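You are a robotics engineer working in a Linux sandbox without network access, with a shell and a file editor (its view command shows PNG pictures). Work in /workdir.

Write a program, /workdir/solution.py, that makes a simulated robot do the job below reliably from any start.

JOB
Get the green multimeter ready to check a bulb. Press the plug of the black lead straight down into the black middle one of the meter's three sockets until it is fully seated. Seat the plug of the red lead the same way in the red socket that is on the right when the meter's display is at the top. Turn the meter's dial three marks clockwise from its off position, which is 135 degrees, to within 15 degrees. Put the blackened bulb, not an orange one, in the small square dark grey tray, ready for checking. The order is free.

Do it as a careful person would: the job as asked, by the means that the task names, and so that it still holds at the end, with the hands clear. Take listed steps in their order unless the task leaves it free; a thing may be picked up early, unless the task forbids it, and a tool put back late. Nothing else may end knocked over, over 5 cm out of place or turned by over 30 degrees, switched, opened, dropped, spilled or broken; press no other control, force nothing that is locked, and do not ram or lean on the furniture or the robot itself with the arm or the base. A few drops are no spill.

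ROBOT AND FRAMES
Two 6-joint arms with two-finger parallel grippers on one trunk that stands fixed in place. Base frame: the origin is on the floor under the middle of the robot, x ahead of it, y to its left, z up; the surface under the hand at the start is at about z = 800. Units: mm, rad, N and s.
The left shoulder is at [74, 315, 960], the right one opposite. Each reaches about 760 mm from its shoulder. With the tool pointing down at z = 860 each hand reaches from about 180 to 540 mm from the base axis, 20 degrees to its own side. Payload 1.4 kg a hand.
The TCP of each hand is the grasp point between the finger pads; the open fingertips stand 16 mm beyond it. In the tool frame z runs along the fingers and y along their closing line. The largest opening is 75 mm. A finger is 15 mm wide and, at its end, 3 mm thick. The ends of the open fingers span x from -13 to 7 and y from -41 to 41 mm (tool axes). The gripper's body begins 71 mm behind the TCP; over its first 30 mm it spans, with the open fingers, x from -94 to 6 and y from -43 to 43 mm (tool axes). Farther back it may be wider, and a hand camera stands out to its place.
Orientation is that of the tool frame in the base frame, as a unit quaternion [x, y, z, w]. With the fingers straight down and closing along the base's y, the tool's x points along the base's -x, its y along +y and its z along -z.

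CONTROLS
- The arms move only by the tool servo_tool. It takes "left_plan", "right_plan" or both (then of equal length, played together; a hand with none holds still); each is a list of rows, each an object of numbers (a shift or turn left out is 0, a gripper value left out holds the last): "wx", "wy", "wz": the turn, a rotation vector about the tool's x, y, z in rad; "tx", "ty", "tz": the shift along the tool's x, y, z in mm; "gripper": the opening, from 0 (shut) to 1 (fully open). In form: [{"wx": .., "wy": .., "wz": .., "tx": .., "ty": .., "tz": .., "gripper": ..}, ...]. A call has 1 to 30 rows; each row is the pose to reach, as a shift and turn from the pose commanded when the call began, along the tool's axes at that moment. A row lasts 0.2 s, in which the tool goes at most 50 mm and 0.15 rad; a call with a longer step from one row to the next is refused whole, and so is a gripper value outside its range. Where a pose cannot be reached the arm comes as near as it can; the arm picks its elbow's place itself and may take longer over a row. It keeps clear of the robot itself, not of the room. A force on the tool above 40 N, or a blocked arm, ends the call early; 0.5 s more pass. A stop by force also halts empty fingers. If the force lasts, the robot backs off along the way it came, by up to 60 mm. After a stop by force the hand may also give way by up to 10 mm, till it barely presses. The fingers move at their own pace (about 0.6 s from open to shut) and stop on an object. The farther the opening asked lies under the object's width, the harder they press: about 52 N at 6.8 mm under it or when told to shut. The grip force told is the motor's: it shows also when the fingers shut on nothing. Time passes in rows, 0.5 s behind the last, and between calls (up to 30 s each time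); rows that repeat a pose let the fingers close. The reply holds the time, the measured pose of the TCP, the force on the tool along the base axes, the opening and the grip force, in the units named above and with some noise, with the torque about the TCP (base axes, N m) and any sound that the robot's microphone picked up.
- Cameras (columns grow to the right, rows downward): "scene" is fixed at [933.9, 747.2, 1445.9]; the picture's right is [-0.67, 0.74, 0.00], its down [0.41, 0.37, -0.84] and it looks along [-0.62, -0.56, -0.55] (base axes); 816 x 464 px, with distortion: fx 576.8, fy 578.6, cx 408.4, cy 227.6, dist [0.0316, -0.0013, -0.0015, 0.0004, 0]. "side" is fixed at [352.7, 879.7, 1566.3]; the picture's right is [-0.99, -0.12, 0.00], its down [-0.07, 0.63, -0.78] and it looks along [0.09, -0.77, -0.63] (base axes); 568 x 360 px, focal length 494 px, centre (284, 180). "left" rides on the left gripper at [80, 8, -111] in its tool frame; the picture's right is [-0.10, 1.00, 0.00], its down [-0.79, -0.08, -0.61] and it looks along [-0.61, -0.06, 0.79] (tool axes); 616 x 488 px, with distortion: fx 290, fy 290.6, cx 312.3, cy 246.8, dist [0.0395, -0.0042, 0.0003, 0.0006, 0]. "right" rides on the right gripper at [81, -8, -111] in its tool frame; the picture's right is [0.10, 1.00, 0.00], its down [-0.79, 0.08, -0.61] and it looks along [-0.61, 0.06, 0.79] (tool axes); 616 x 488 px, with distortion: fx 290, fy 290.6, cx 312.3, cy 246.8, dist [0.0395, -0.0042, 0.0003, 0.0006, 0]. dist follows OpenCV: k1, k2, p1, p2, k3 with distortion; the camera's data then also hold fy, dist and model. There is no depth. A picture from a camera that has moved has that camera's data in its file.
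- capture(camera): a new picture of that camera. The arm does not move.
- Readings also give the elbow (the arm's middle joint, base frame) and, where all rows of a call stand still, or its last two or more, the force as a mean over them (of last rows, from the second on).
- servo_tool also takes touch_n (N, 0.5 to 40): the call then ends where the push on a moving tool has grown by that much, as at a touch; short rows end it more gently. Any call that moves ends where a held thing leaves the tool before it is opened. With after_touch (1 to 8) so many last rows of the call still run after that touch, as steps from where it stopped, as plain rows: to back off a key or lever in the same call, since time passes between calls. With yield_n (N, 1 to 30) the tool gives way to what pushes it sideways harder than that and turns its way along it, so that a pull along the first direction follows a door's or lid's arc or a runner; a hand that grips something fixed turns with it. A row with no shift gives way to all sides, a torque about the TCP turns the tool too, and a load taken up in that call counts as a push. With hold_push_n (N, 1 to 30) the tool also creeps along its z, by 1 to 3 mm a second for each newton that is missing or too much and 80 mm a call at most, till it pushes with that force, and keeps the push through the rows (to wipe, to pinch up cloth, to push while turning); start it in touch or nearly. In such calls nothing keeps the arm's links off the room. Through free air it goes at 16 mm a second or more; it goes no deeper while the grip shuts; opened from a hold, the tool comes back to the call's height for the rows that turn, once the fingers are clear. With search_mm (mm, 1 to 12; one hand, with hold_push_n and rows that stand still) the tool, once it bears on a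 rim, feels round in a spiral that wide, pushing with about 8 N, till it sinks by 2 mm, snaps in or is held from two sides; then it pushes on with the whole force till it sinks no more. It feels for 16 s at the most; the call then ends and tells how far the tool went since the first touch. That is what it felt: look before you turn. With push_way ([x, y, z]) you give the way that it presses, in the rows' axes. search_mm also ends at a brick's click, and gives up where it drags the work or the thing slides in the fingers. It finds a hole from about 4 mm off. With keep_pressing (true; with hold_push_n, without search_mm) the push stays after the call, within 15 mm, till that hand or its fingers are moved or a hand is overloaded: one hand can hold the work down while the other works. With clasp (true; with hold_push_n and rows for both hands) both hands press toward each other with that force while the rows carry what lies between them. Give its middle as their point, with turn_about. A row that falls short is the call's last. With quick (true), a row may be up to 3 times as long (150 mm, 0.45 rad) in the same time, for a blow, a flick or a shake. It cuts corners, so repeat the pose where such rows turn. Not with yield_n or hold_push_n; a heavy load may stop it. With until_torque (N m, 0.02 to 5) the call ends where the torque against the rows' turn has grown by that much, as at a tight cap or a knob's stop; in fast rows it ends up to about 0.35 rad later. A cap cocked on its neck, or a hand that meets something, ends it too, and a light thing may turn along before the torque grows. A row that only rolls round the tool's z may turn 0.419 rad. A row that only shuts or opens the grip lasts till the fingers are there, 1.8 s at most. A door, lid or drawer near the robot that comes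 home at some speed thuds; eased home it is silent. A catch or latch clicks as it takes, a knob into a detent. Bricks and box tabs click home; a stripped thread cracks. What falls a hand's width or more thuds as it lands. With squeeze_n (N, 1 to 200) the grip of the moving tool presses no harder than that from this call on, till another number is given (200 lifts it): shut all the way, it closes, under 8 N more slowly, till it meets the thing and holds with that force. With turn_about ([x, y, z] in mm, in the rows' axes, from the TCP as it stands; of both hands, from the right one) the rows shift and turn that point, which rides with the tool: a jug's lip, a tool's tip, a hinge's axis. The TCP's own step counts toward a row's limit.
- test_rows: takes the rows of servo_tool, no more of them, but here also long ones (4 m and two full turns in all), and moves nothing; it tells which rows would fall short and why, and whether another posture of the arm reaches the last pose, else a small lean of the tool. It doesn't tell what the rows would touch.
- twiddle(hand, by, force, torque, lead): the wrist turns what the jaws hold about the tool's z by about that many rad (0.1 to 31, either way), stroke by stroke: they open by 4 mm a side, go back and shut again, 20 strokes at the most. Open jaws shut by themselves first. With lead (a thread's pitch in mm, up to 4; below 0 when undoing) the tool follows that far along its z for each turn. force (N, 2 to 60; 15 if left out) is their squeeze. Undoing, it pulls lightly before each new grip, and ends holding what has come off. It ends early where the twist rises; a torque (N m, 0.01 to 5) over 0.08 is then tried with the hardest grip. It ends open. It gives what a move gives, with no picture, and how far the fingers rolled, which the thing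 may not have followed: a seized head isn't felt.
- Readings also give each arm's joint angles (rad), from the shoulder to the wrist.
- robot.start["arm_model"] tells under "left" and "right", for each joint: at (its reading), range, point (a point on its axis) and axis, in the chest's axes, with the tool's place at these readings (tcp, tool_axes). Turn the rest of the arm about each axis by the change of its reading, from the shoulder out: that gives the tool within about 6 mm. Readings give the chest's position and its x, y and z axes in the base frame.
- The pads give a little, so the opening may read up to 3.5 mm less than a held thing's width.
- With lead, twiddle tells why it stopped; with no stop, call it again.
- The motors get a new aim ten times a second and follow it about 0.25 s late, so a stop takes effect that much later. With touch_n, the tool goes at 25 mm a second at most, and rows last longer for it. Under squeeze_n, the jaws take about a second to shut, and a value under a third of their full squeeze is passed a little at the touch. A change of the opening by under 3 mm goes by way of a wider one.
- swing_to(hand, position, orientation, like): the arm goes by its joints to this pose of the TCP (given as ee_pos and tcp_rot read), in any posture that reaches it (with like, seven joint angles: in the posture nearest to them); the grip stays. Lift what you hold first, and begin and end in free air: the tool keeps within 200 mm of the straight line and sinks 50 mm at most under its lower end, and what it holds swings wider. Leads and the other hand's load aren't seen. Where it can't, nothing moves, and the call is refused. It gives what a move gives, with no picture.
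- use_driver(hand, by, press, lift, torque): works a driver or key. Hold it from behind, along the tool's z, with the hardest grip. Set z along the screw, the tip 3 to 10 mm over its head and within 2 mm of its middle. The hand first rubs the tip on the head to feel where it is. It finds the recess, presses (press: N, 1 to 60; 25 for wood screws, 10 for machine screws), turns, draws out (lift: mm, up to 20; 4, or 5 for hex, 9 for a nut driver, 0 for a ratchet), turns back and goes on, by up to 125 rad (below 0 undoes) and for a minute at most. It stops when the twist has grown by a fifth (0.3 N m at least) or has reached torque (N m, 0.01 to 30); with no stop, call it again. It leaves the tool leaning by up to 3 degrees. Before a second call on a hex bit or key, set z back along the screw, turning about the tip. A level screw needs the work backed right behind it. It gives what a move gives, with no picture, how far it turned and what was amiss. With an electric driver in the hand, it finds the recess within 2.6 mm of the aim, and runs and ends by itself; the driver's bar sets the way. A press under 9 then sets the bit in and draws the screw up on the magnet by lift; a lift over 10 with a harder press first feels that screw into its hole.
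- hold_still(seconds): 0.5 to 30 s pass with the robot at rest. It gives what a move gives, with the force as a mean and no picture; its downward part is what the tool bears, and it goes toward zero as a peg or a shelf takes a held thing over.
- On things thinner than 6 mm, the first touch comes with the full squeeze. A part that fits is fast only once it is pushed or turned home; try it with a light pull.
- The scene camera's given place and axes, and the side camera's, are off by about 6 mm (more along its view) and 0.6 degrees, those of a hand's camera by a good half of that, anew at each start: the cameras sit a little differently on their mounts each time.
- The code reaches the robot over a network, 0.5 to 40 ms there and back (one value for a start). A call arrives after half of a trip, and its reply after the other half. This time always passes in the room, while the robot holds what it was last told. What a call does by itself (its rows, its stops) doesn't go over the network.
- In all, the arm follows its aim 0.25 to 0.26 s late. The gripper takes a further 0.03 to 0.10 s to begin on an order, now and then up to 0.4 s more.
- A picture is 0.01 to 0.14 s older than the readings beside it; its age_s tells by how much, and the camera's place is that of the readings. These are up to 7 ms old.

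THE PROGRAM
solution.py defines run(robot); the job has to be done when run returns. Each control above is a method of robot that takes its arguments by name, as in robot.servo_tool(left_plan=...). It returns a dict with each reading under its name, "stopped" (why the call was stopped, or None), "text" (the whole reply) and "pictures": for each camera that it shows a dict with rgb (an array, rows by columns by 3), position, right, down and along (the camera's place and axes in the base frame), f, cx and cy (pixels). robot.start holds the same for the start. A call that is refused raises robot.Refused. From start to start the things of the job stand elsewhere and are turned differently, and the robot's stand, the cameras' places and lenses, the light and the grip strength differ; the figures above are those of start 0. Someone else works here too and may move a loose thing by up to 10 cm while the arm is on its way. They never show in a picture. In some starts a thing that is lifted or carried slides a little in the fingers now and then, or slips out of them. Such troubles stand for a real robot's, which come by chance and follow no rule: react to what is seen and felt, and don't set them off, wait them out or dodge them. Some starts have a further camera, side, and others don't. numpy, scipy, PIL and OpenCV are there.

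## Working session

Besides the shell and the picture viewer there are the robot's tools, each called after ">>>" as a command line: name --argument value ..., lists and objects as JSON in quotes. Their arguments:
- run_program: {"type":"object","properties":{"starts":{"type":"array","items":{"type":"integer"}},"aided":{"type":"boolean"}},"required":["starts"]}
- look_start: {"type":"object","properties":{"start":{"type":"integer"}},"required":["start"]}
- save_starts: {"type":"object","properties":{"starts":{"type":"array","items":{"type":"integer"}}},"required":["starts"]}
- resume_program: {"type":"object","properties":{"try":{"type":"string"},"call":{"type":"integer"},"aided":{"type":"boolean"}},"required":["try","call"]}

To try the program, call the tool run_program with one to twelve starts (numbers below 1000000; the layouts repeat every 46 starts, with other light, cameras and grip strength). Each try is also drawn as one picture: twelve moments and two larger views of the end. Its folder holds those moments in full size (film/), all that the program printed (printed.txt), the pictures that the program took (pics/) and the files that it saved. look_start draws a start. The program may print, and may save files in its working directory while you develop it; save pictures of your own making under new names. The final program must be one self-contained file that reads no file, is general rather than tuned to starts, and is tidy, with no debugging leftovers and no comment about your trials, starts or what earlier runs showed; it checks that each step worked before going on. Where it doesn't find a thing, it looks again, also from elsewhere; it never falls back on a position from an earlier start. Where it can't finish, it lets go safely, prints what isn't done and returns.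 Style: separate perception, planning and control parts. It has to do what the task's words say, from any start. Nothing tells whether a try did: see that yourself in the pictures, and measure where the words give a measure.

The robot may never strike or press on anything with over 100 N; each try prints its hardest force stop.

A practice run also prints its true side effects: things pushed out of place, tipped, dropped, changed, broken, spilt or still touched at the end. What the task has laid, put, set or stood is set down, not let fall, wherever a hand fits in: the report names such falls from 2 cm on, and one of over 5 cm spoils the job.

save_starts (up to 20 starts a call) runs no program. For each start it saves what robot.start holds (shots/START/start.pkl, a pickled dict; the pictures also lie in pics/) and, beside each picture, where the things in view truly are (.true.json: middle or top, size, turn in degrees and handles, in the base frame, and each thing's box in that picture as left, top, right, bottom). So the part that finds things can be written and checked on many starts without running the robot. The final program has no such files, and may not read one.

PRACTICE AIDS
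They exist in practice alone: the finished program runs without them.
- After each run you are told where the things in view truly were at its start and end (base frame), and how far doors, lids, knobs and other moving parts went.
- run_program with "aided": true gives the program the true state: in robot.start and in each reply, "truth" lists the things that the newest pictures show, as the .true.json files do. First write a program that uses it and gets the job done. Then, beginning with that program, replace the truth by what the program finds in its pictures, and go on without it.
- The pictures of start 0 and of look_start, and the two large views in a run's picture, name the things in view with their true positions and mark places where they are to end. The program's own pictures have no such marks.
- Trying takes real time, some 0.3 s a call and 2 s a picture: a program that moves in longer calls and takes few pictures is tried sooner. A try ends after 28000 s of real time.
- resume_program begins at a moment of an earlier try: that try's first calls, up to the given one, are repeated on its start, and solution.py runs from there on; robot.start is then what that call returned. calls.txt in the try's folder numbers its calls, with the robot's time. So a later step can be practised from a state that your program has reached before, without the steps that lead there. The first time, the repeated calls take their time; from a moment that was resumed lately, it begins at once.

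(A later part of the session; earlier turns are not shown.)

```bash
cd /workdir/dev; cat src/a_geometry.py src/b_view.py
```

```text
"""Get a multimeter ready: seat both leads, set the dial, put the blackened bulb in the tray.

Lengths are in mm and angles in rad; a pose is a 4 x 4 matrix, in the base frame unless
said otherwise. The parts: geometry, perception, planning, control, the job.
"""
from collections import namedtuple
from contextlib import suppress
from functools import cache, cached_property, partial
from itertools import combinations, permutations, product, takewhile

import cv2
import numpy as np
from numpy.linalg import inv, norm
from scipy.spatial.transform import Rotation


class Setback(Exception):
    """A step did not work out."""


# ======================================================================================
# Geometry: poses, the arm, the shapes of the things
# ======================================================================================

DEG = np.pi / 180
UP = np.array([0.0, 0.0, 1.0])
BENCH_Z = 800.0
WORK_AREA = np.array([[270.0, -430.0], [780.0, 520.0]])  # the part of the bench in reach


def frame(position=(0, 0, 0), axes=np.eye(3)):
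    pose = np.eye(4)
    pose[:3, :3], pose[:3, 3] = axes, position
    return pose


def screw(vector):
    """Pose(s) from shift and rotation vector(s), six numbers each."""
    vector = np.asarray(vector, float)
    pose = np.zeros(vector.shape[:-1] + (4, 4))
    pose[..., :3, :3] = Rotation.from_rotvec(vector[..., 3:]).as_matrix()
    pose[..., :3, 3], pose[..., 3, 3] = vector[..., :3], 1
    return pose


def unscrew(pose):
    return np.r_[pose[:3, 3], Rotation.from_matrix(pose[:3, :3]).as_rotvec()]


def turn(axis, angle):
    """Pose of a turn about the x, y or z axis."""
    i, j = {"x": (1, 2), "y": (2, 0), "z": (0, 1)}[axis]
    pose = np.eye(4)
    pose[i, i] = pose[j, j] = np.cos(angle)
    pose[j, i] = np.sin(angle)
    pose[i, j] = -pose[j, i]
    return pose


def raised(pose, height):
    return frame((0, 0, height)) @ pose


def place(pose, points):
    """Points given in the frame of one or many poses, in the outer frame."""
    points = np.asarray(points, float) @ np.swapaxes(pose[..., :3, :3], -1, -2)
    return points + (pose[..., None, :3, 3] if pose.ndim > 2 else pose[:3, 3])


def unit(vectors):
    return vectors / (norm(vectors, axis=-1, keepdims=True) + 1e-12)


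def wrap(angle):
    return (angle + np.pi) % (2 * np.pi) - np.pi


def bearing(vector):
    return np.arctan2(vector[1], vector[0])


def level(pose, height):
    """The upright pose at this height with the same place and heading."""
    return frame((*pose[:2, 3], height)) @ turn("z", bearing(pose[:, 0]))


def ramp(value, low, high):
    return np.clip((value - low) / (high - low), 0, 1)


def ring(count):
    """Unit vectors round the z axis."""
    angles = (np.arange(count) + 0.5) * 2 * np.pi / count
    return np.c_[np.cos(angles), np.sin(angles), np.zeros(count)]


def between(start, end, count):
    """Evenly spread points inside a segment."""
    share = (np.arange(count)[:, None] + 0.5) / count
    return (1 - share) * np.asarray(start, float) + share * np.asarray(end, float)


# The arm. Joints: swivel, shoulder, elbow, wrist pitch, wrist yaw, roll.
SIDE = {"left": 1, "right": -1}
OTHER = {"left": "right", "right": "left", "red": "black", "black": "red"}
SHOULDER_OUT, UPPER_ARM, FOREARM, FOREARM_BEND, WRIST = 20.0, 264.0, 252.2, 0.2402, 74.0
WRIST_TO_TCP = np.array([44.0, 0.0, 166.2])
JOINT_LOW = np.array([-2.5, -1.53, 0.40, -1.53, -1.53, -2.05])
JOINT_HIGH = np.array([2.5, 2.05, 3.05, 1.53, 1.53, 2.05])
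OPEN = 75.0


def arm_root(hand):
    return np.array([60.0, 300.0 * SIDE[hand], 960.0])


def arm_chain(hand, joints):
    """Poses of the shoulder, the elbow, the two wrist joints and the TCP."""
    shoulder = frame(arm_root(hand)) @ turn("z", joints[0]) @ frame((SHOULDER_OUT, 0, 0))
    elbow = shoulder @ turn("y", joints[1]) @ frame((0, 0, UPPER_ARM))
    pitch = elbow @ turn("y", joints[2] - FOREARM_BEND) @ frame((0, 0, FOREARM))
    yaw = pitch @ turn("y", joints[3] + FOREARM_BEND) @ frame((0, 0, WRIST))
    tcp = yaw @ turn("x", joints[4]) @ turn("z", joints[5]) @ frame(WRIST_TO_TCP)
    return shoulder, elbow, pitch, yaw, tcp


def tcp_pose(hand, joints):
    return arm_chain(hand, joints)[-1]


def jacobian(hand, joints, point):
    """How a point of the tool moves with each joint."""
    points = [place(tcp_pose(hand, joints + step), point) for step in np.eye(7, 6) * 1e-6]
    return (np.array(points[:6]) - points[6]).T / 1e-6


def joints_for(hand, pose):
    """Joint angles for a TCP pose; beyond the arm's reach the elbow comes out straight."""
    wrist = pose[:3, 3] - pose[:3, :3] @ WRIST_TO_TCP - arm_root(hand)
    swivel = bearing(wrist)
    axes = turn("z", -swivel) @ pose
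    slope = np.arctan2(axes[0, 2], axes[2, 2]) % (2 * np.pi)
    out = norm(wrist[:2]) - SHOULDER_OUT - WRIST * np.sin(slope)
    up = wrist[2] - WRIST * np.cos(slope)
    cosine = (out**2 + up**2 - UPPER_ARM**2 - FOREARM**2) / (2 * UPPER_ARM * FOREARM)
    bend = np.arccos(np.clip(cosine, -1, 1))
    shoulder = np.arctan2(out, up) - np.arctan2(
        FOREARM * np.sin(bend), UPPER_ARM + FOREARM * np.cos(bend))
    elbow = bend + FOREARM_BEND
    return np.array([swivel, shoulder, elbow, slope - shoulder - elbow,
                     -np.arcsin(np.clip(axes[1, 2], -1, 1)), np.arctan2(axes[1, 0], axes[1, 1])])


def tool_pose(position, heading, lean):
    """Fingers down and closing across the heading, their tips swung toward it by the lean."""
    return frame(position) @ turn("z", heading) @ turn("y", np.pi - lean)


def heading_of(tool):
    return bearing(tool[:, 1]) - np.pi / 2


def camera_mount(hand):
    """Nominal pose of a hand's camera (x right, y down, z along) in the tool frame."""
    side = SIDE[hand]
    right = unit(np.array([-0.0975 * side, 0.9952, 0.0]))
    along = unit(np.array([-0.6091, -0.0597 * side, 0.7908]))
    return frame((80.3, 7.8 * side, -111.3), np.c_[right, np.cross(along, right), along])


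def box_corners(low, high):
    return np.array(list(product(*zip(low, high))), float)


FINGER = np.array([[7, 0, 15], [7, 2.5, 16], [-5, 0, 16], [-5, 3, 16], [-18, 0, 1], [-18, 5, 1],
                   [7, 0, -13], [7, 7.5, -13], [-27, 0, -13], [-27, 7.5, -13]], float)
FINGER_ROOT = np.vstack([FINGER[6:], box_corners((-68, 0, -66), (7, 29, -62))])


def hand_parts(hand, opening):
    """Corners of the convex parts of a hand, in the tool frame: the two fingers come first."""
    parts = [(part + [0, opening / 2, 0]) * [1, side, 1]
             for part in (FINGER, FINGER_ROOT) for side in (-1, 1)]
    return parts + [box_corners((-94, -45, -101), (7, 45, -60)),
                    box_corners((-80, -36, -200), (-8, 36, -101)),
                    place(camera_mount(hand), box_corners((-14, -14, -16), (14, 14, 2)))]


# The meter: origin in the middle of its face, y toward the display, z up.
METER_HEIGHT = 38.0
METER_HALF = np.array([50.0, 99.0])
SOCKETS = {"spare": np.array([-22.0, -78.0, 1.0]), "black": np.array([0.0, -78.0, 1.0]),
           "red": np.array([22.0, -78.0, 1.0])}
BUTTONS = [np.array([x, 26.5, 3.0]) for x in (-25.5, -8.5, 8.5, 25.5)]
DIAL = np.array([0.0, -16.9, 0.0])
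DIAL_MARK = 45 * DEG
DIAL_GOAL = 3 * DIAL_MARK

# A plug: origin at the tip of its pin, z up its barrel, x along the tail that takes the lead.
PIN_LENGTH, PLUG_HEIGHT, TAIL_HEIGHT, TAIL_LENGTH = 14.0, 32.0, 28.0, 21.7
PIN_RADIUS, BARREL_RADIUS, TAIL_RADII, CHAMFER = 1.8, 4.85, (4.0, 2.5), 0.2
SEATED_DEPTH = 13.8  # of the pin's tip under the meter's face

# The bulb: origin in the middle of its globe, x toward its cap. The tray: origin in its middle.
GLOBE_RADIUS, BULB_MIDDLE = 12.5, np.array([10.5, 0.0, 0.0])
TRAY_HALF, TRAY_HEIGHT, TRAY_FLOOR = 55.0, 20.0, 3.0


# ======================================================================================
# Perception
# ======================================================================================

WOOD = np.array([150.0, 120.0, 92.0])  # pictures are balanced so that the bench has this colour


class View:
    """One picture with its lens, the camera's pose and maps of the colours in it."""

    def __init__(self, picture, pose=None):
        self.rgb = np.asarray(picture["rgb"])
        self.focal = np.array([picture["f"], picture.get("fy", picture["f"])], float)
        self.centre = np.array([picture["cx"], picture["cy"]], float) - 0.5
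        self.distortion = np.asarray(picture.get("dist", np.zeros(5)), float)
        if pose is None:
            axes = np.c_[picture["right"], picture["down"], picture["along"]]
            pose = frame(picture["position"], Rotation.from_matrix(axes).as_matrix())
        self.pose = pose
        self.clear = np.ones(self.rgb.shape[:2], np.float32)  # 0 where the robot is in the way
        self._blurred = {}

    @property
    def eye(self):
        return self.pose[:3, 3]

    def depth(self, points):
        return (points - self.eye) @ self.pose[:3, 2]

    def pixels(self, points):
        local = (points - self.eye) @ self.pose[:3, :3]
        x, y = (local[..., i] / np.maximum(local[..., 2], 1.0) for i in (0, 1))
        k1, k2, p1, p2, k3 = self.distortion
        r2 = np.minimum(x * x + y * y, 4.0)
        gain = 1 + r2 * (k1 + r2 * (k2 + r2 * k3)) + np.clip(2 * (p1 * y + p2 * x), -0.1, 0.1)
        return np.stack([x * gain + p2 * r2, y * gain + p1 * r2], -1) * self.focal + self.centre

    def rays(self, pixels):
        seen = ideal = (np.asarray(pixels, float) - self.centre) / self.focal
        for _ in range(4):
            r2 = (ideal**2).sum(-1, keepdims=True)
            ideal = seen / (1 + r2 * (self.distortion[0] + r2 * self.distortion[1]))
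        return np.concatenate([ideal, np.ones_like(r2)], -1) @ self.pose[:3, :3].T

    def on_level(self, pixels, height):
        """Where the rays of these pixels meet a level plane."""
        rays = self.rays(pixels)
        return self.eye + rays * (height - self.eye[2]) / np.minimum(rays[..., 2:], -1e-3)

    def hide(self, points, margin=2):
        """Mark the convex outline of these points as covered by the robot."""
        points = points[self.depth(points) > 20]
        if len(points) >= 3:
            hull = cv2.convexHull(np.rint(self.pixels(points)).astype(np.int32))
            cv2.fillConvexPoly(self.clear, hull, 0)
            cv2.polylines(self.clear, [hull], True, 0, 2 * margin)

    @cached_property
    def balanced(self):
        """The picture, smoothed a little, with the bench's wood as the colour reference."""
        image = cv2.GaussianBlur(self.rgb.astype(np.float32), (0, 0), 0.7)
        grid = np.mgrid[:image.shape[1]:5, :image.shape[0]:5].reshape(2, -1).T
        grid = grid[in_work_area(self.on_level(grid, BENCH_Z), 100)]
        r, g, b = image[grid[:, 1], grid[:, 0]].T
        woody = (r > 1.12 * b) & (g > b) & (r > g) & (r < 1.7 * g) & (r > 60)
        wood = np.median(np.c_[r, g, b][woody], 0) if woody.sum() > 30 else WOOD
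        return image * (WOOD / wood).astype(np.float32)

    @cached_property
    def shade(self):
        """Images whose value falls across an edge, going out of a region of that colour."""
        r, g, b = cv2.split(self.balanced)
        light = (r + g + b) / 3
        return {"red": (r - 1.25 * g) / 16, "green": (g - (r + b) / 2) / 7, "blue": b / 12,
                "light": light / 6, "black": -light / 6}

    @cached_property
    def colour(self):
        """How surely each pixel has a colour, from 0 to 1."""
        r, g, b = cv2.split(self.balanced)
        green = ramp((g - r) / (g + r + 10), 0.08, 0.2)
        grey = ramp((b + 10) / (r + 10), 0.74, 0.88) * (1 - green)
        dull = grey * ramp(g, 150, 125)
        sombre = ramp((r - g) / (r + g + 20), 0.3, 0.2) * (1 - green)
        return {
            "red": ramp((r - g) / (r + g + 20), 0.19, 0.31) * ramp((b + 5) / (g + 5), 0.65, 0.8),
            "black": ramp(r - 0.7 * b, 54, 32) * ramp(g, 125, 90) * sombre,
            "drab": np.maximum(ramp(r - 0.8 * b, 52, 40) * sombre, grey),
            "blue": ramp((b - r) / (b + r + 20), 0.06, 0.11) * ramp(b, 70, 110) * (1 - green),
            "orange": ramp((r - b) / (r + b + 20), 0.33, 0.42) * ramp((b + 5) / (g + 5), 0.75, 0.65),
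            "dull": dull, "ground": (1 - dull) * (1 - green), "green": green, "grey": grey}

    def blurred(self, colour, blur):
        """A colour's map without the robot in it, blurred by so many pixels."""
        if (colour, blur) not in self._blurred:
            self._blurred[colour, blur] = cv2.GaussianBlur(
                self.colour[colour] * self.clear, (0, 0), blur)
        return self._blurred[colour, blur]


def in_work_area(points, margin=0.0):
    spot = points[..., :2]
    return ((spot > WORK_AREA[0] - margin) & (spot < WORK_AREA[1] + margin)).all(-1)


def sample(image, pixels):
    """Values of an image at pixel positions, 0 outside it."""
    flat = np.asarray(pixels, np.float32).reshape(len(pixels), -1, 2)
    values = cv2.remap(image, flat[..., 0], flat[..., 1], cv2.INTER_LINEAR)
    return values.reshape(pixels.shape[:-1] + image.shape[2:])


def maximise(score, trials, rounds=6, count=250):
    """Cross-entropy search, begun with these trials; score takes trials and the round."""
    random = np.random.default_rng(0)
    for stage in range(rounds):
        values = score(trials, stage)
        best = trials[np.argsort(-values)[:count // 10]]
        fresh = random.multivariate_normal(best[:8].mean(0), 1.2 * np.cov(best.T), count)
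        trials = np.vstack([best[:3], fresh])
    return best[0], values.max()


# --- Fitting a shape's edges -----------------------------------------------------------

Outline = namedtuple("Outline", "points along outward shade")
Fit = namedtuple("Fit", "pose spread matched share")  # spread: covariance in the thing's frame


def outline_of(pieces):
    """One outline from pieces of (points, directions along, directions outward, shade)."""
    return Outline(*(np.concatenate([np.broadcast_to(p[i], p[0].shape) for p in pieces])
                     for i in range(3)), np.array([p[3] for p in pieces for _ in p[0]]))


def find_edges(view, pose, outline, reach):
    """Look across an outline for the picture's edges, up to reach pixels away.

    Gives the edges' pixels and normals, where one was found and where one could be seen."""
    start = view.pixels(place(pose, outline.points))
    along, outward = (view.pixels(place(pose, outline.points + 0.2 * way)) - start
                      for way in (outline.along, outline.outward))
    normal = unit(along[:, ::-1] * [1, -1])
    normal *= np.sign((normal * outward).sum(1, keepdims=True))
    steps = np.arange(-reach - 1.5, reach + 1.6, 0.5)
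    probes = start[:, None] + steps[:, None] * normal[:, None]
    profile = np.zeros(probes.shape[:2])
    for name in set(outline.shade):
        profile[outline.shade == name] = sample(view.shade[name], probes[outline.shade == name])
    clear = sample(view.clear, probes) > 0.99
    clear = clear[:, :-4] & clear[:, 4:]
    fall, steps = (profile[:, :-4] - profile[:, 4:]) * clear, steps[2:-2]
    peaks = (fall[:, 1:-1] >= fall[:, :-2]) & (fall[:, 1:-1] >= fall[:, 2:])
    at = (fall[:, 1:-1] * peaks * np.exp(-0.5 * (steps[1:-1] / reach)**2)).argmax(1)
    rows = np.arange(len(at))
    before, peak, after = (fall[rows, at + i] for i in range(3))
    offset = steps[at + 1] + 0.25 * (before - after) / np.minimum(before - 2 * peak + after, -1e-6)
    found = (peak > 1) & peaks[rows, at]
    return start + (offset * found)[:, None] * normal, normal, found, clear[:, len(steps) // 2]


def doubt(shift, tilt):
    """The covariance of a pose that may be off by so much along and about its own axes."""
    return np.diag(np.r_[np.broadcast_to(shift, 3), np.broadcast_to(tilt, 3)]**2.0)


def fit_edges(view, pose, outline_from, spread, reaches, expected=None):
    """Move a shape until its outline lies on the edges in the view.

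    outline_from gives the outline for an eye in the shape's frame; spread is the covariance
    of the expected pose."""
    expected, stiffness = pose if expected is None else expected, inv(spread)
    nudge = np.array([0.01] * 3 + [1e-4] * 3)
    nudges = screw(np.vstack([np.zeros(6), np.diag(nudge)]))
    for reach in reaches:
        outline = outline_from(place(inv(pose), view.eye))
        edges, normals, found, visible = find_edges(view, pose, outline, reach)
        for _ in range(4):
            misses = ((view.pixels(place(pose @ nudges, outline.points)) - edges) * normals).sum(-1)
            slopes = (misses[1:] - misses[0]) / nudge[:, None]
            weights = found / (max(0.5, reach / 4)**2 + misses[0]**2)
            spread = inv((slopes * weights) @ slopes.T + stiffness)
            pull = (slopes * weights) @ misses[0] + stiffness @ unscrew(inv(expected) @ pose)
            pose = pose @ screw(-spread @ pull)
    matched = int((found & visible & (np.abs(misses[0]) < 0.9)).sum())
    return Fit(pose, spread, matched, matched / max(visible.sum(), 1))


# --- The fingers -----------------------------------------------------------------------

# A finger's outline as its own camera sees it, with y counted outward from the pad.
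FINGER_INNER = np.array([[6.8, 0, 14.4], [-5.1, 0, 15.5], [-17.8, 0, 1.4], [-40.4, 0, -33.2]])
FINGER_OUTER = np.array([[6, 1.8, 16.6], [6, 7.3, -12.8], [6, 12.4, -25.1], [6, 18.8, -40.2]])


def finger_outline(opening):
    pieces = []
    for side, (line, way) in product((-1, 1), ((FINGER_INNER, -1), (FINGER_OUTER, 1))):
        line = (line + [0, opening / 2, 0]) * [1, side, 1]
        for start, end in zip(line, line[1:]):
            pieces.append((between(start, end, 10), unit(end - start), [0, side * way, 0], "black"))
    return outline_of(pieces)


def fit_mount(hand, picture):
    """The pose in which a hand's camera really sits, from where its open fingers show."""
    view, outline = View(picture, camera_mount(hand)), finger_outline(OPEN)
    inside, outside = (outline.points + way * outline.outward for way in (-1.2, 1.2))

    def contrast(shifts, _):
        dark, light = (sample(view.shade["light"], view.pixels(points + shifts[:, None]))
                       for points in (inside, outside))
        return np.clip(light - dark, -1, 4).mean(1)

    shift, _ = maximise(contrast, np.mgrid[-9:10:1.5, -9:10:1.5, -9:10:1.5].reshape(3, -1).T)
    fit = fit_edges(view, frame(shift), lambda eye: outline, doubt(4, 0.003), (3, 2, 2), np.eye(4))
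    return inv(fit.pose) @ camera_mount(hand), fit.share
```

```bash
cd /workdir/dev; cat src/c_things.py src/d_calibration.py
```

```text
# --- Flat things: the meter and the tray -------------------------------------------------

def mark_score(view, marks, poses, blur):
    """For each pose, the weighted share of a thing's marks that show their colour."""
    total = 0
    for colour, weight, points in marks:
        total = total + weight * sample(view.blurred(colour, blur),
                                        view.pixels(place(poses, points))).mean(1)
    return total


def scan_bench(view, marks, height, yaws, pitch=3.0):
    """The level pose at this height where the marks agree best with the view."""
    low, high = WORK_AREA + [[-110], [110]]
    x, y = np.meshgrid(np.arange(low[0], high[0], pitch), np.arange(low[1], high[1], pitch))
    inside = in_work_area(np.dstack([x, y]))
    pixels = view.pixels(np.dstack([x, y, np.full_like(x, height)]))
    plans = [cv2.GaussianBlur(sample(view.blurred(colour, 0.5), pixels), (0, 0), 1.0)
             for colour, _, _ in marks]
    half, best = int(115 / pitch), (-np.inf, None)
    for yaw in yaws:
        total = inside - 1.0
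        for plan, (_, weight, points) in zip(plans, marks):
            cells = np.rint(place(turn("z", yaw), points) / pitch).astype(int) + half
            stamp = np.zeros((2 * half + 1,) * 2, np.float32)
            np.add.at(stamp, (cells[:, 1], cells[:, 0]), weight / len(points))
            total = total + cv2.filter2D(plan, -1, stamp, borderType=cv2.BORDER_CONSTANT)
        at = np.unravel_index(total.argmax(), total.shape)
        if total[at] > best[0]:
            best = total[at], frame((x[at], y[at], height)) @ turn("z", yaw)
    return best[1]


def match_marks(view, marks, guess, shift, tilt):
    """Search near a guess for the pose where the marks agree best; gives it and its score."""
    scale = np.repeat([shift, tilt], 3)
    widest = shift * view.focal[0] / max(view.depth(guess[:3, 3]), 150)

    def score(trials, stage):
        blur = round(max(0.5, 0.4 * widest * 0.62**stage), 1)
        return (mark_score(view, marks, guess @ screw(trials * scale), blur)
                - 0.003 * (trials**2).sum(1))

    best, value = maximise(score, np.random.default_rng(0).normal(size=(1200, 6)) * 0.8, 8, 400)
    return guess @ screw(best * scale), value


METER_MARKS = [
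    ("red", 0.25, np.array([b + [x, y, 0] for b in BUTTONS for x in (-4, 4) for y in (-3, 3)])),
    ("red", 0.20, np.vstack([SOCKETS[name] + 4 * ring(6) for name in ("spare", "red")])),
    ("blue", 0.10, DIAL + 23 * ring(16)),
    ("green", 0.25, np.vstack([between((s * 47, 80, 0), (s * 38, -85, 0), 12) for s in (-1, 1)]
                              + [between((28, y, 0), (-28, y, 0), 5) for y in (-96, 96)])),
    ("grey", 0.20, np.vstack([between((s * 39, 80, 0), (s * 30, -68, 0), 10) for s in (-1, 1)]
                             + [between((25, y, 0), (-25, y, 0), 4) for y in (-89, 16, 38, 87)]))]


def meter_outline(eye):
    """The edges of the meter's face; a raised part shows its foot on the side of the eye."""
    pieces = []

    def add(points, outward, near, far, shade):
        facing = ((eye - points) * outward).sum(1) > 0
        points = np.c_[points[:, :2], np.where(facing, near, far)]
        over = points + (eye - points) * np.linspace(0, 10 / eye[2], 6)[:, None, None]
        shown = norm((over - DIAL)[..., :2], axis=2).min(0) > 20  # not behind the dial
        outward = np.broadcast_to(outward, points.shape)[shown]
        pieces.append((points[shown], np.cross(UP, outward), outward, shade))

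    def add_box(middle, half, counts, *heights_and_shade):
        for axis, side in product((0, 1), (-1, 1)):
            outward, span = side * np.eye(3)[axis], np.eye(3)[1 - axis] * (half[1 - axis] - 1.5)
            add(middle + half[axis] * outward + between(-span, span, counts[axis]), outward,
                *heights_and_shade)

    for name in ("spare", "red"):
        add(SOCKETS[name] + 5.75 * ring(16), ring(16), -0.3, 0.8, "red")
    for button in BUTTONS:
        add_box(button, (6.65, 4.8), (2, 4), 1.5, 3.0, "red")
    add(DIAL + 24.9 * ring(40), ring(40), 0, 0, "blue")
    add_box(np.array([0, 57.85, 0]), (32.1, 21.05), (7, 10), 0.7, 0.7, "light")
    for start, end, count in (((43.4, 70, 0), (34.3, -76, 0), 24),
                              ((-34.3, -76, 0), (-43.4, 70, 0), 24),
                              ((22, -93.6, 0), (-22, -93.6, 0), 8),
                              ((-30, 92.3, 0), (30, 92.3, 0), 10)):
        add(between(start, end, count), np.cross(unit(np.subtract(end, start)), UP),
            -0.9, 0.2, "green")
    return outline_of(pieces)


def spot_meter(view):
    """The meter's rough pose from anywhere in the view, and how well it matches."""
    guess = scan_bench(view, METER_MARKS, BENCH_Z + METER_HEIGHT, np.arange(0, 360, 6) * DEG)
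    return max((match_marks(view, METER_MARKS, guess @ turn("z", yaw), 8, 0.05)
                for yaw in (0, np.pi)), key=lambda match: match[1])


def fit_meter(view, guess, shift=5.0, tilt=0.03):
    """The meter's exact pose near a guess that may be off by about shift and tilt, or None."""
    rough, _ = match_marks(view, METER_MARKS, guess, shift, tilt)
    fits = [fit_edges(view, start, meter_outline, doubt(shift, tilt),
                      (6, 4, 3, 2, 2), guess) for start in (rough, guess)]
    fit = max(fits, key=lambda fit: fit.matched)
    return fit if fit.matched >= 45 and fit.share >= 0.5 else None


POINTER = np.array([-15.0, 0.0, 13.5])  # middle of the white stroke on the dial when it is off


def read_dial(view, meter):
    """How far the dial is turned clockwise from off, or None if its stroke does not show."""
    angles = np.arange(-15, 196) * DEG
    poses = meter @ screw(np.c_[np.tile(DIAL, (len(angles), 1)), np.outer(-angles, UP)])
    stroke = POINTER + between((-4, 0, 0), (4, 0, 0), 7)
    on, left, right = (sample(view.shade["light"], view.pixels(place(poses, stroke + [0, y, 0])))
                       for y in (0, -2.6, 2.6))
    contrast = (on - np.maximum(left, right)).mean(1)
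    return angles[contrast.argmax()] if contrast.max() > 8 else None


def square(half, count):
    side = between((half, -0.8 * half, 0), (half, 0.8 * half, 0), count)
    return np.vstack([place(turn("z", k * np.pi / 2), side) for k in range(4)])


TRAY_MARKS = [("dull", 0.35, square(48, 8)), ("ground", 0.5, square(68, 10)),
              ("dull", 0.15, np.vstack([square(32, 4), square(12, 2)]))]


def spot_tray(views):
    """The merit and the pose of what is most like the tray."""
    view = views[0]
    guess = scan_bench(view, TRAY_MARKS, BENCH_Z + TRAY_HEIGHT / 2, np.arange(0, 90, 6) * DEG)
    pose, score = match_marks(view, TRAY_MARKS, guess, 3, 0.02)
    yield 1.6 * score - 0.6, level(pose, guess[2, 3])


def tray_shows(view, tray):
    """Whether as much of the tray as is in sight lies where it is expected."""
    pose, score = match_marks(view, TRAY_MARKS, tray, 2, 0.01)
    return score >= 0.8 * sum(weight * sample(view.clear, view.pixels(place(pose, points))).mean()
                              for _, weight, points in TRAY_MARKS)


# --- Small things: the plugs and the bulb ------------------------------------------------

def silhouette_score(view, colour, poses, balls):
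    """For each pose, how well a chain of balls (x, y, z, radius) fills a patch of colour."""
    centres = place(poses, balls[:, :3])
    sight = centres[0, 0] - view.eye
    sideways = unit(np.cross(sight, view.pose[:3, 1]))
    plane = np.array([sideways, unit(np.cross(sight, sideways))])
    spokes = ring(10)[:, :2] @ plane
    gap = 1.2 + 1.3 * norm(sight) / view.focal[0]
    radii = balls[:, 3, None, None]
    inner = centres[:, :, None] + np.maximum(0.6 * radii, radii - gap) * spokes
    outer = centres[:, :, None] + (radii + gap) * spokes
    flat_outer, flat_centres = (points @ plane.T @ [1, 1j] for points in (outer, centres))
    free = np.ones(outer.shape[:3], bool)
    for i, radius in enumerate(balls[:, 3]):
        free &= np.abs(flat_outer - flat_centres[:, i, None, None]) > radius + 0.8 * gap
    image = view.blurred(colour, 0.5)
    around = view.pixels(outer)
    spill = np.maximum(sample(image, around), 0.6 * (1 - sample(view.clear, around)))
    spill = (spill * free).sum((1, 2)) / free.sum((1, 2))
    return sample(image, view.pixels(inner)).mean((1, 2)) - spill


def thick_spots(view, colour, radius):
    """Pixels along the middle of patches of colour that are about twice the radius wide."""
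    patch = cv2.morphologyEx((view.blurred(colour, 0.5) > 0.45).astype(np.uint8),
                             cv2.MORPH_CLOSE, np.ones((3, 3)))
    room = cv2.GaussianBlur(cv2.distanceTransform(patch, cv2.DIST_L2, 5), (0, 0), 0.6)
    rows, columns = np.nonzero((room > cv2.dilate(room, np.ones((5, 5))) - 0.4) & (room > 1.4))
    points = view.on_level(np.c_[columns, rows], BENCH_Z + 15)
    size = room[rows, columns] * view.depth(points) / view.focal[0] / radius
    left = np.nonzero((0.7 < size) & (size < 1.9) & in_work_area(points))[0]
    while len(left):
        best = left[size[left].argmax()]
        left = left[norm(points[left] - points[best], axis=1) > 1.2 * radius]
        yield np.array([columns[best], rows[best]])


def match_resting(view, colour, balls, feet, attitudes, meter):
    """Poses and scores, best first, of a chain of balls resting on the bench or on the meter.

    Its thickest part is at its origin; feet are the balls that can bear it; attitudes are
    rows of pitch, roll and a handicap for those that are less likely."""
    random = np.random.default_rng(0)

    def poses(pixel, trials):
        result = np.tile(np.eye(4), (len(trials), 1, 1))
        result[:, :3, :3] = Rotation.from_euler("ZYX", trials[:, 2:5]).as_matrix()
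        heights = BENCH_Z + (feet[:, 3] - place(result, feet[:, :3])[..., 2]).max(1)[:, None]
        on_top = view.on_level(pixel, heights + METER_HEIGHT)
        on_meter = (np.abs(place(inv(meter), on_top)[:, :2]) < METER_HALF).all(1, keepdims=True)
        result[:, :3, 3] = np.where(on_meter, on_top, view.on_level(pixel, heights))
        result[:, :2, 3] += trials[:, :2]
        return result

    def score(pixel, trials, _=0):
        odd = 0.5 * ((trials[:, None, 3:] - attitudes[:, :2])**2).sum(2) + attitudes[:, 2]
        return silhouette_score(view, colour, poses(pixel, trials), balls) - odd.min(1)

    coarse = np.array([[0, 0, yaw * DEG, *attitude[:2]]
                       for attitude in attitudes for yaw in range(0, 360, 15)])
    seeds = []
    for pixel in thick_spots(view, colour, balls[:, 3].max()):
        values = score(pixel, coarse).reshape(len(attitudes), -1)
        seeds += [(values[i].max(), pixel, coarse[i * values.shape[1] + values[i].argmax()])
                  for i in np.argsort(-values.max(1))[:3]]
    matches = []
    for _, pixel, seed in sorted(seeds, key=lambda seed: -seed[0])[:24]:
        scatter = random.normal(size=(200, 5)) * [3, 3, 0.2, 0.08, 0.15]
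        best, value = maximise(partial(score, pixel), seed + scatter, 4, 100)
        matches.append((poses(pixel, best[None])[0], value))
    return sorted(matches, key=lambda match: -match[1])


PLUG_HEAD = np.array([0.0, 0.0, 25.0])
PLUG_BALLS = np.array([[0, 0, -7.8, 5], [0, 0, -2, 4.8], [0, 0, 3.5, 5], [8, 0, 3, 3.6],
                       [14, 0, 3, 3.2], [19.5, 0, 3, 2.8], [26, 0, 3, 1.6]])  # about the head
PLUG_FEET = np.vstack([PLUG_BALLS[:6], [0, 0, -24, 1]])
PLUG_ATTITUDES = np.array([[0, 0, 0], [0, np.pi, 0.06]]
                          + [[0, side * roll * DEG, 0.04] for side in (-1, 1) for roll in (30, 60, 92)])


def rod_outline(eye, start, end, radii, count):
    """Points, directions along and directions outward of a tapering rod's silhouette."""
    axis = unit(end - start)
    across = unit(np.cross(axis, eye - start))
    lines = [(between(start + s * radii[0] * across, end + s * radii[1] * across, count),
              np.tile(axis, (count, 1)), np.tile(s * across, (count, 1))) for s in (-1, 1)]
    spokes = ring(2 * count)[:, :2] @ [across, np.cross(axis, across)]
    for middle, radius, way in ((start, radii[0], -axis), (end, radii[1], axis)):
        rim = spokes[(spokes @ (eye - middle)) * (way @ (eye - middle)) < 0]
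        lines.append((middle + (radius - CHAMFER) * rim, np.cross(axis, rim), rim + way))
    return [np.vstack(column) for column in zip(*lines)]


def plug_outline(colour, pin_shade, eye):
    """The silhouette of a plug and the near edge of its lit top, about its head."""
    pin = -PLUG_HEAD, PIN_LENGTH * UP - PLUG_HEAD, (PIN_RADIUS,) * 2
    barrel = pin[1], PLUG_HEIGHT * UP - PLUG_HEAD, (BARREL_RADIUS,) * 2
    root = TAIL_HEIGHT * UP - PLUG_HEAD
    tail = root, root + [TAIL_LENGTH, 0, 0], TAIL_RADII
    near = ring(24)[(ring(24) @ unit(eye * [1, 1, 0]) > 0.5) & (unit(eye)[2] > 0.25)]
    top = barrel[1] + (BARREL_RADIUS - CHAMFER) * near, np.cross(UP, near), near - UP
    pieces = []
    for (points, along, outward), (start, end, radii), shade in (
            (rod_outline(eye, *barrel, 12), tail, colour), (top, tail, "light"),
            (rod_outline(eye, *tail, 8), barrel, colour),
            (rod_outline(eye, *pin, 6), barrel, pin_shade)):
        offsets = between(start, end, 6)[None] - points[:, None]
        apart = norm(np.cross(offsets, unit(points - eye)[:, None]), axis=2)
        free = (apart - np.linspace(*radii, 6)).min(1) > 0.8
        pieces.append((points[free], along[free], outward[free], shade))
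    return outline_of(pieces)


def fit_plug(view, colour, guess, spread, expected=None, pin_shade="black"):
    """The plug's exact pose near a guess; the spread is that of its head."""
    head = frame(PLUG_HEAD)
    fit = fit_edges(view, guess @ head, partial(plug_outline, colour, pin_shade), spread,
                    (4, 3, 2, 2), None if expected is None else expected @ head)
    return fit._replace(pose=fit.pose @ inv(head))


def follow_plug(view, colour, expected, spread):
    """The plug's fit within some millimetres of where it is expected, and its merit."""
    scale = np.linalg.cholesky(spread).T

    def score(trials, _):
        poses = expected @ frame(PLUG_HEAD) @ screw(trials @ scale)
        return silhouette_score(view, colour, poses, PLUG_BALLS) - 0.003 * (trials**2).sum(1)

    best, value = maximise(score, 1.5 * np.random.default_rng(0).normal(size=(400, 6)), 5, 150)
    rough = expected @ frame(PLUG_HEAD) @ screw(best @ scale) @ frame(-PLUG_HEAD)
    fit = max((fit_plug(view, colour, start, spread, expected) for start in (expected, rough)),
              key=lambda fit: fit.matched)
    return fit, (value + fit.share) / 2


def spot_plug(colour, meter, views):
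    """Merits and poses of what may be the loose plug of this colour, judged in all the views."""
    for first, *others in permutations(views):
        for head, score in match_resting(first, colour, PLUG_BALLS, PLUG_FEET, PLUG_ATTITUDES,
                                         meter)[:12]:
            fit = fit_plug(first, colour, head @ frame(-PLUG_HEAD), doubt(2, (0.15, 0.08, 0.2)))
            merits = [(score + fit.share) / 2]
            for view in others:
                fit, merit = follow_plug(view, colour, fit.pose, fit.spread + doubt(2.5, 0.02))
                merits.append(merit)
            yield np.mean(merits), fit.pose


def turned_plug(views, colour, plug):
    """The pose of a plug that stands where it stood but may have turned on its pin."""
    turns = np.arange(-180, 180, 4) * DEG
    poses = plug @ screw(np.outer(turns, [0, 0, 0, 0, 0, 1]))
    scores = sum(silhouette_score(view, colour, poses @ frame(PLUG_HEAD), PLUG_BALLS)
                 for view in views)
    return poses[(scores - 0.03 * np.abs(turns)).argmax()]


def tail_heading(views, colour, plug):
    """The heading of a standing plug's tail, counted round the way that its lead bends."""
    bends, share = np.linspace(-2.4, 2.4, 49), np.linspace(0, 1, 30)
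    flat = TAIL_LENGTH + 2 * np.cumsum(np.exp(1j * np.outer(bends, share)), 1)
    height = np.broadcast_to(TAIL_HEIGHT - 24 * np.sin(1.4 * share)**2, flat.shape)
    paths = place(plug, np.dstack([flat.real, flat.imag, height]))
    bend = bends[sum(sample(view.blurred(colour, 4), view.pixels(paths)).sum(1)
                     for view in views).argmax()]
    return wrap(bearing(plug[:, 0]) + bend) - bend


class HeldPlug:
    """A plug between the fingers, with its pose in the tool frame."""

    def __init__(self, colour, pose, trail):
        self.colour, self.pose, self.trail = colour, pose, trail
        self.pose = self.squared()

    @property
    def tip(self):
        return self.pose[:3, 3]

    def squared(self):
        """Its pose with barrel and tail in the plane of the pads."""
        along, across = unit(self.pose[:3, 2] * [1, 0, 1]), [0, np.sign(self.pose[1, 1]), 0]
        return frame(place(self.pose, PLUG_HEAD) * [1, 0, 1],
                     np.c_[np.cross(across, along), across, along]) @ frame(-PLUG_HEAD)

    def refit(self, view, tool, least=0.0):
        """Take up the pose that a view shows, if its tip has shifted by at least so many pixels."""
        fit, _ = follow_plug(view, self.colour, tool @ self.squared(),
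                             doubt((1.2, 0.15, 1.5), (0.008, 0.04, 0.25)))
        before, after = view.pixels(np.array([place(tool, self.tip), fit.pose[:3, 3]]))
        shifted = fit.share > 0.55 and norm(after - before) >= least
        if shifted:
            self.pose = inv(tool) @ fit.pose
        return shifted


BULB_BALLS = np.array([[0, 0, 0, GLOBE_RADIUS], [10, 0, 0, 9], [20, 0, 0, 7.5], [27, 0, 0, 7.5]])
BULB_LYING = np.array([[9 * DEG, 0, 0]])


def spot_bulb(meter, views):
    """Merits and poses of what may be the blackened bulb: a smoky globe with a bright cap."""
    view, cloud = views[0], np.vstack([ring(8) + [0, 0, z] for z in (-0.5, 0, 0.5)])
    for pose, score in match_resting(view, "drab", BULB_BALLS, BULB_BALLS, BULB_LYING, meter):
        globe, cap = (np.percentile(sample(view.balanced, view.pixels(place(pose, points))), 75, 0)
                      for points in (7 * cloud, 4.5 * cloud + [24, 0, 0]))
        orange = sample(view.colour["orange"], view.pixels(place(pose, BULB_MIDDLE + 22 * ring(24))))
        faults = ramp(globe[0], 100, 130), ramp(cap[2] - globe[2], 45, 10), ramp(orange.sum(), 0, 2)
        yield score - 0.3 * sum(faults), pose


# --- Where the hands really are ----------------------------------------------------------

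class Calibration:
    """Kalman filter over each arm's errors and the meter's place, fed by sightings of the meter.

    An arm's errors are six joint offsets and a shift; they wander a little as it moves."""

    ARM = {"left": slice(0, 9), "right": slice(9, 18)}
    METER = slice(18, 21)
    ARM_DOUBT = np.array([0.015, 0.015, 0.02, 0.04, 0.04, 0.06, 1.0, 1.0, 1.0])
    ARM_WANDER = np.array([0.001, 0.0015, 0.002, 0.005, 0.005, 0.005, 0.4, 0.4, 0.4])

    def __init__(self):
        self.state = np.zeros(21)
        self.spread = np.diag(np.r_[self.ARM_DOUBT, self.ARM_DOUBT, 0, 0, 0]**2)
        self.trusted = dict.fromkeys(SIDE, False)

    def tool(self, hand, joints, state=None):
        """The true pose of the TCP at these joint readings."""
        errors = (self.state if state is None else state)[self.ARM[hand]]
        return frame(errors[6:]) @ tcp_pose(hand, joints + errors[:6])

    def joints(self, hand, pose):
        """The joint readings at which the TCP truly has this pose."""
        errors = self.state[self.ARM[hand]]
        return joints_for(hand, frame(-errors[6:]) @ pose) - errors[:6]

    def meter(self, state=None):
        x, y, yaw = (self.state if state is None else state)[self.METER]
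        return frame((x, y, BENCH_Z + METER_HEIGHT)) @ turn("z", yaw)

    def doubt_meter(self, shift, pose=None):
        """The meter may have moved by about this much; pose is where it now seems to be."""
        self.spread[self.METER, self.METER] += np.diag(np.square([shift, shift, shift / 150]))
        if pose is not None:
            self.state[self.METER] = *pose[:2, 3], bearing(pose[:, 0])
            self.trusted = dict.fromkeys(SIDE, False)

    def observe(self, hand, joints, meter_in_tool, noise):
        def miss(state):
            return unscrew(inv(self.meter(state)) @ self.tool(hand, joints, state) @ meter_in_tool)

        self.spread[self.ARM[hand], self.ARM[hand]] += np.diag(self.ARM_WANDER**2)
        noise = noise + np.diag(np.square([0.1] * 3 + [0.001] * 3))
        state = self.state
        for _ in range(3):
            slopes = np.array([miss(state + step) - miss(state)
                               for step in np.eye(21) * 1e-5]).T / 1e-5
            surprise = slopes @ (state - self.state) - miss(state)
            if surprise @ inv(slopes @ self.spread @ slopes.T + noise) @ surprise > 60:
                self.doubt_meter(15)
            gain = self.spread @ slopes.T @ inv(slopes @ self.spread @ slopes.T + noise)
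            state = self.state + gain @ surprise
        self.state = state
        self.spread = self.spread - gain @ slopes @ self.spread
        self.spread = (self.spread + self.spread.T) / 2
        self.trusted[hand] = True


class Eyes:
    """Takes pictures, blanks the robot out of them and keeps the calibration up to date."""

    def __init__(self, robot, arms, calibration):
        self.robot, self.arms, self.calibration = robot, arms, calibration
        self.fixed = [name for name in ("scene", "side") if name in robot.start["pictures"]]
        self.mounts = {hand: camera_mount(hand) for hand in SIDE}

    def picture(self, camera):
        return self.robot.capture(camera=camera)["pictures"][camera]

    def blank_robot(self, view, camera):
        for hand, arm in self.arms.items():
            for part in hand_parts(hand, arm.opening):
                view.hide(place(arm.pose, part), 1 if hand == camera else 6)
            chain = [pose[:3, 3] for pose in arm_chain(hand, arm.joints)[:4]]
            for link in zip(chain, chain[1:]) if hand != camera else ():
                view.hide(np.vstack([box_corners(end - 42, end + 42) for end in link]))
        return view

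    def overviews(self):
        for camera in self.fixed:
            yield self.blank_robot(View(self.picture(camera)), camera)

    def learn_mount(self, hand):
        """Find how the camera sits on its open hand; gives whether the fingers showed well."""
        self.mounts[hand], share = fit_mount(hand, self.picture(hand))
        return share > 0.75

    def look(self, hand, learn=True):
        """A view from a hand, and the meter's pose relative to that hand if it shows."""
        arm, calibration = self.arms[hand], self.calibration
        view = self.blank_robot(View(self.picture(hand), arm.pose @ self.mounts[hand]), hand)
        leeway = (5, 0.03) if calibration.trusted[hand] else (14, 0.08)
        fit = fit_meter(view, calibration.meter(), *leeway)
        if fit is None:
            return view, None
        meter_in_tool = inv(arm.pose) @ fit.pose
        if learn:
            calibration.observe(hand, arm.joints, meter_in_tool, fit.spread)
            view.pose = arm.pose @ self.mounts[hand]
        return view, meter_in_tool
```

```bash
cd /workdir/dev; cat rec.py; cat go.sh build.sh sm.sh lg.sh; cat show.py; cat fp.py; ls
```

```text
import pickle, sys, time, traceback
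class Rec:
    def __init__(s,robot):
        s.r=robot; s.start=robot.start; s.Refused=robot.Refused; s.log=[]; s.job=None; s.out=open('out.txt','w'); s.tr={}
    def __getattr__(s,n):
        f=getattr(s.r,n)
        def g(**k):
            out=f(**k); s.log.append((n,k,out))
            for t in out.get('truth',[]):
                if any(w in t['name'] for w in('plug','bulb','tray','probe')) or t['name'].endswith('meter'):
                    o=s.tr.get(t['name']); c=np.array(t['centre'])
                    if o is None or norm(c-o[0])>6 or abs(t['tilt']-o[1])>8:
                        note('   TRUE',t['name'],t['centre'],t['yaw'],t['tilt']); s.tr[t['name']]=c,t['tilt']
            if n!='capture':
                extra=[l for l in out['text'].split('\n') if not l.startswith(('left_','right_','chest','clock','left joints','right joints','stops so far'))]
                if extra: note('   reply',*extra)
            return out
        return g
    def save(s): pickle.dump([('start',{},s.start)]+s.log,open('log.pkl','wb')); s.out.close()
def note(*a):
    np.set_printoptions(suppress=True,precision=1,linewidth=200)
    print(len(REC.log),*[round(float(x),2) if isinstance(x,(float,np.floating)) else x for x in a],file=REC.out)
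def keep(**k): REC.log[-1][2].setdefault('dbg',{}).update(k)
def deg6(T): return None if T is None else unscrew(T)/[1,1,1,DEG,DEG,DEG]
def spy(owner,name,after):
    g=globals(); f=g.get(name) if owner is None else getattr(owner,name,None)
    if f is None: return
    def w(*a,**k):
        r=f(*a,**k); after(r,*a,**k); return r
    if owner is None: g[name]=w
    else: setattr(owner,name,w)
def _look(r,s,hand,*a,**k):
    keep(pose=r[0].pose,tool=s.arms[hand].pose,meter=s.calibration.meter(),clear=np.packbits(r[0].clear>0),seen=r[1],mount=s.mounts[hand])
spy(Eyes,'look',_look)
spy(Eyes,'blank_robot',lambda r,s,*a:keep(pose=r.pose,meter=s.calibration.meter(),clear=np.packbits(r.clear>0)))
spy(None,'fit_meter',lambda f,v,g,*a:note('  meter fit',*((f.matched,f.share,deg6(inv(g)@f.pose)) if f else ['none'])))
spy(None,'fit_mount',lambda r,h,*a:note('mount',h,r[1],r[0][:3,3]))
spy(None,'spot_meter',lambda r,v:note('spot meter',deg6(r[0]),r[1]))
spy(None,'read_dial',lambda r,*a:note('dial',None if r is None else round(r/DEG)))
def spy_spot(name):
    f=globals()[name]
    def w(*a):
        r=sorted(f(*a),key=lambda c:-c[0]); note(name,a[0] if isinstance(a[0],str) else '',len(a[-1]),*[x for m,p in r[:2] for x in(m,deg6(p).round())]); return r
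    globals()[name]=w
_depth=[0]
def _wrap_depth():
    f=spot_plug
    def w(*a):
        _depth[0]+=1
        try: return list(f(*a))
        finally: _depth[0]-=1
    globals()['spot_plug']=w
_wrap_depth()
for _n in('spot_plug','spot_bulb','spot_tray'): spy_spot(_n)
def _follow(r,v,c,e,s,*a,**k):
    if not _depth[0]: note('  follow',c,r[1],r[0].matched,r[0].share,deg6(inv(e)@r[0].pose)); keep(plug=r[0].pose,expected=e,spread=s,colour=c)
spy(None,'follow_plug',_follow)
spy(Planner,'plug_grasp',lambda r,*a:note('plug grasp lean',round(np.arccos(-r[0][2,2])/DEG),'skew',round(wrap(heading_of(r[0])+r[1])/DEG),'trail',round(r[1]/DEG),'tail',round(a[3]/DEG)))
spy(Planner,'bulb_grasp',lambda r,*a:note('bulb grasp lean',round(np.arccos(-r[2,2])/DEG),'heading',round(bearing(r[:,1])/DEG-90)))
spy(Planner,'dial_stroke',lambda r,*a:note('stroke',r[0],r[1],len(r[2]),'lean',round(np.arccos(-r[2][0][2,2])/DEG)))
spy(Arm,'grip',lambda r,s,*a:note('grip',s.hand,r,s.readings[s.hand+'_finger_force']))
spy(Arm,'settle',lambda r,s,g,*a:note('  settled',s.pose[:3,3]-g[:3,3]))
spy(Setback,'__init__',lambda r,s,*a:note('SETBACK',*a))
_run=run
def run(robot):
    global REC
    REC=Rec(robot)
    try: _run(REC)
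    except Exception: note("CRASH",traceback.format_exc())
    finally: REC.save()
cd /workdir/dev; sh build.sh; cat sol.py $1 rec.py > ../solution.py; python -m pyflakes ../solution.py 2>/dev/null | grep -v "imported but" ; python -c "import ast;ast.parse(open('../solution.py').read())"
cd /workdir/dev; cat src/*.py > sol.py
# sm.sh NNN [pattern]: one line per start
for d in $(ls -dv /workdir/runs/$1_start*); do echo "${d##*start}: $(grep -E "${2:-SETBACK|CRASH|Error|REFIT|regrip|pressed|pushed.*True True|pushed.*[0-9] False|home|thud|left the tool}" $d/out.txt | sed 's/  */ /g; s/pressed /p/; s/pushed /P/; s/True True //; s/reply //; s/\[ /[/g; s/ \]/]/g' | cut -c1-70 | tr '\n' ';')"; done
# lg.sh RUN lo hi [exclude]
awk -v a=$2 -v b=$3 '$1>=a && $1<=b' /workdir/runs/$1/out.txt | grep -vE "${4:-XXXX}" | sed 's/  */ /g; s/\[ /[/g; s/ \]/]/g; s/\. / /g; s/\.\]/]/g' | cut -c1-${5:-130}
import sys
from geo import *
from sheet import sheet
def show(name,idx,out='a.png',cols=3,crop=None,z=1):
    L=log(name); ims=[];lab=[]
    for i in idx:
        for c,p in L[i][2]['pictures'].items():
            im=np.asarray(p['rgb'])[...,::-1]
            if crop: im=im[crop[1]:crop[3],crop[0]:crop[2]]
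            if z!=1: im=cv2.resize(im,None,fx=z,fy=z,interpolation=cv2.INTER_CUBIC)
            ims.append(im); lab.append(f'{i} {c}')
    sheet(ims,cols,out,lab)
if __name__=='__main__':
    show(sys.argv[1],[int(a) for a in sys.argv[2].split(',')],cols=int(sys.argv[3]) if len(sys.argv)>3 else 3,crop=eval(sys.argv[4]) if len(sys.argv)>4 else None,z=float(sys.argv[5]) if len(sys.argv)>5 else 1)
from ev import *
import sys
# fp.py RUN lo hi [mm n cols]: plug fits
def fp(nm,lo,hi,mm=60,n=260,step=1):
    V,T=load(nm); ims=[];lab=[]
    for v in [v for v in V if lo<=v.i<=hi and 'plug' in v.d][::step]:
        P=v.d['plug']; ims.append(crop(v,place(P,[0,0,12]),mm,n,plugpts(v,P,v.d['colour']))); lab.append(f'{nm[9:]} {v.i}')
    return ims,lab
if __name__=='__main__':
    a=sys.argv; ims,lab=fp(a[1],*map(int,a[2:])); sheet(ims[:20],5,'a.png',lab)
a.png
b.png
ba.pkl
ba.py
build.sh
bulbs.pkl
coarse.py
ev.py
fba.py
fp.py
geo.py
go.sh
kin.py
lg.sh
meters.pkl
none.py
o.png
pba.py
rec.py
sc0.png
sc12.png
sc18.png
sc6.png
sheet.py
show.py
sm.sh
sol.py
src
t.py
t2.py
top.py
x1.py
x2.py
x3.py
x4.py
x5.py
x6.py
x7.py
xb.py
xlib.py
```

```bash
cd /workdir/dev; for s in 54 58 59 60; do echo == $s; grep -E "TRUE.*meter|STEP|regrip|pushed|blocked|stopped" ../runs/013_start$s/out.txt | sed 's/  */ /g' | cut -c1-130 | head -30; done
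```

```text
== 54
4 TRUE green multimeter [452.0, 63.0, 819.0] 17.0 0
4 STEP the dial is not set
23 STEP the red plug is not seated
52 regrip -246.9
74 TRUE green multimeter [442.0, 74.0, 826.0] 15.0 4
76 TRUE green multimeter [446.0, 69.0, 837.0] 16.0 11
78 TRUE green multimeter [430.0, 92.0, 819.0] 11.0 0
100 pushed 12 True True 72.32
105 STEP the black plug is not seated
133 TRUE green multimeter [430.0, 99.0, 819.0] 11.0 0
160 pushed 12 True True 43.81
165 STEP the blackened bulb is not in the tray
== 58
4 TRUE green multimeter [486.0, 32.0, 819.0] 71.0 0
4 STEP the dial is not set
42 STEP the red plug is not seated
97 regrip -210.75
117 TRUE green multimeter [481.0, 34.0, 828.0] 73.0 5
119 TRUE green multimeter [487.0, 33.0, 835.0] 73.0 9
127 TRUE green multimeter [436.0, 32.0, 819.0] 69.0 0
146 pushed 12 True False 70.4
147 pushed 15 True True 84.33
152 STEP the black plug is not seated
184 pushed 12 True True 66.37
189 STEP the blackened bulb is not in the tray
191 TRUE green multimeter [431.0, 37.0, 819.0] 70.0 0
== 59
1 TRUE green multimeter [516.0, 89.0, 819.0] 2.0 0
4 STEP the dial is not set
44 STEP the red plug is not seated
92 regrip -263.17
119 TRUE green multimeter [497.0, 134.0, 821.0] -9.0 1
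160 pushed 12 True True 54.3
165 STEP the black plug is not seated
226 pushed 12 True True 66.36
231 STEP the blackened bulb is not in the tray
== 60
4 STEP the dial is not set
6 TRUE green multimeter [530.0, -30.0, 819.0] 87.0 0
43 STEP the red plug is not seated
87 regrip -225.55
107 TRUE green multimeter [523.0, -27.0, 826.0] 95.0 4
109 TRUE green multimeter [519.0, -23.0, 831.0] 98.0 7
111 TRUE green multimeter [514.0, -22.0, 843.0] 99.0 14
113 TRUE green multimeter [510.0, -23.0, 857.0] 98.0 24
115 TRUE green multimeter [497.0, -27.0, 819.0] 99.0 0
151 STEP the red plug is not seated
203 STEP the red plug is not seated
249 STEP the black plug is not seated
294 STEP the black plug is not seated
335 STEP the black plug is not seated
363 pushed 12 True True 105.47
367 TRUE green multimeter [474.0, -14.0, 819.0] 107.0 0
368 STEP the blackened bulb is not in the tray
```

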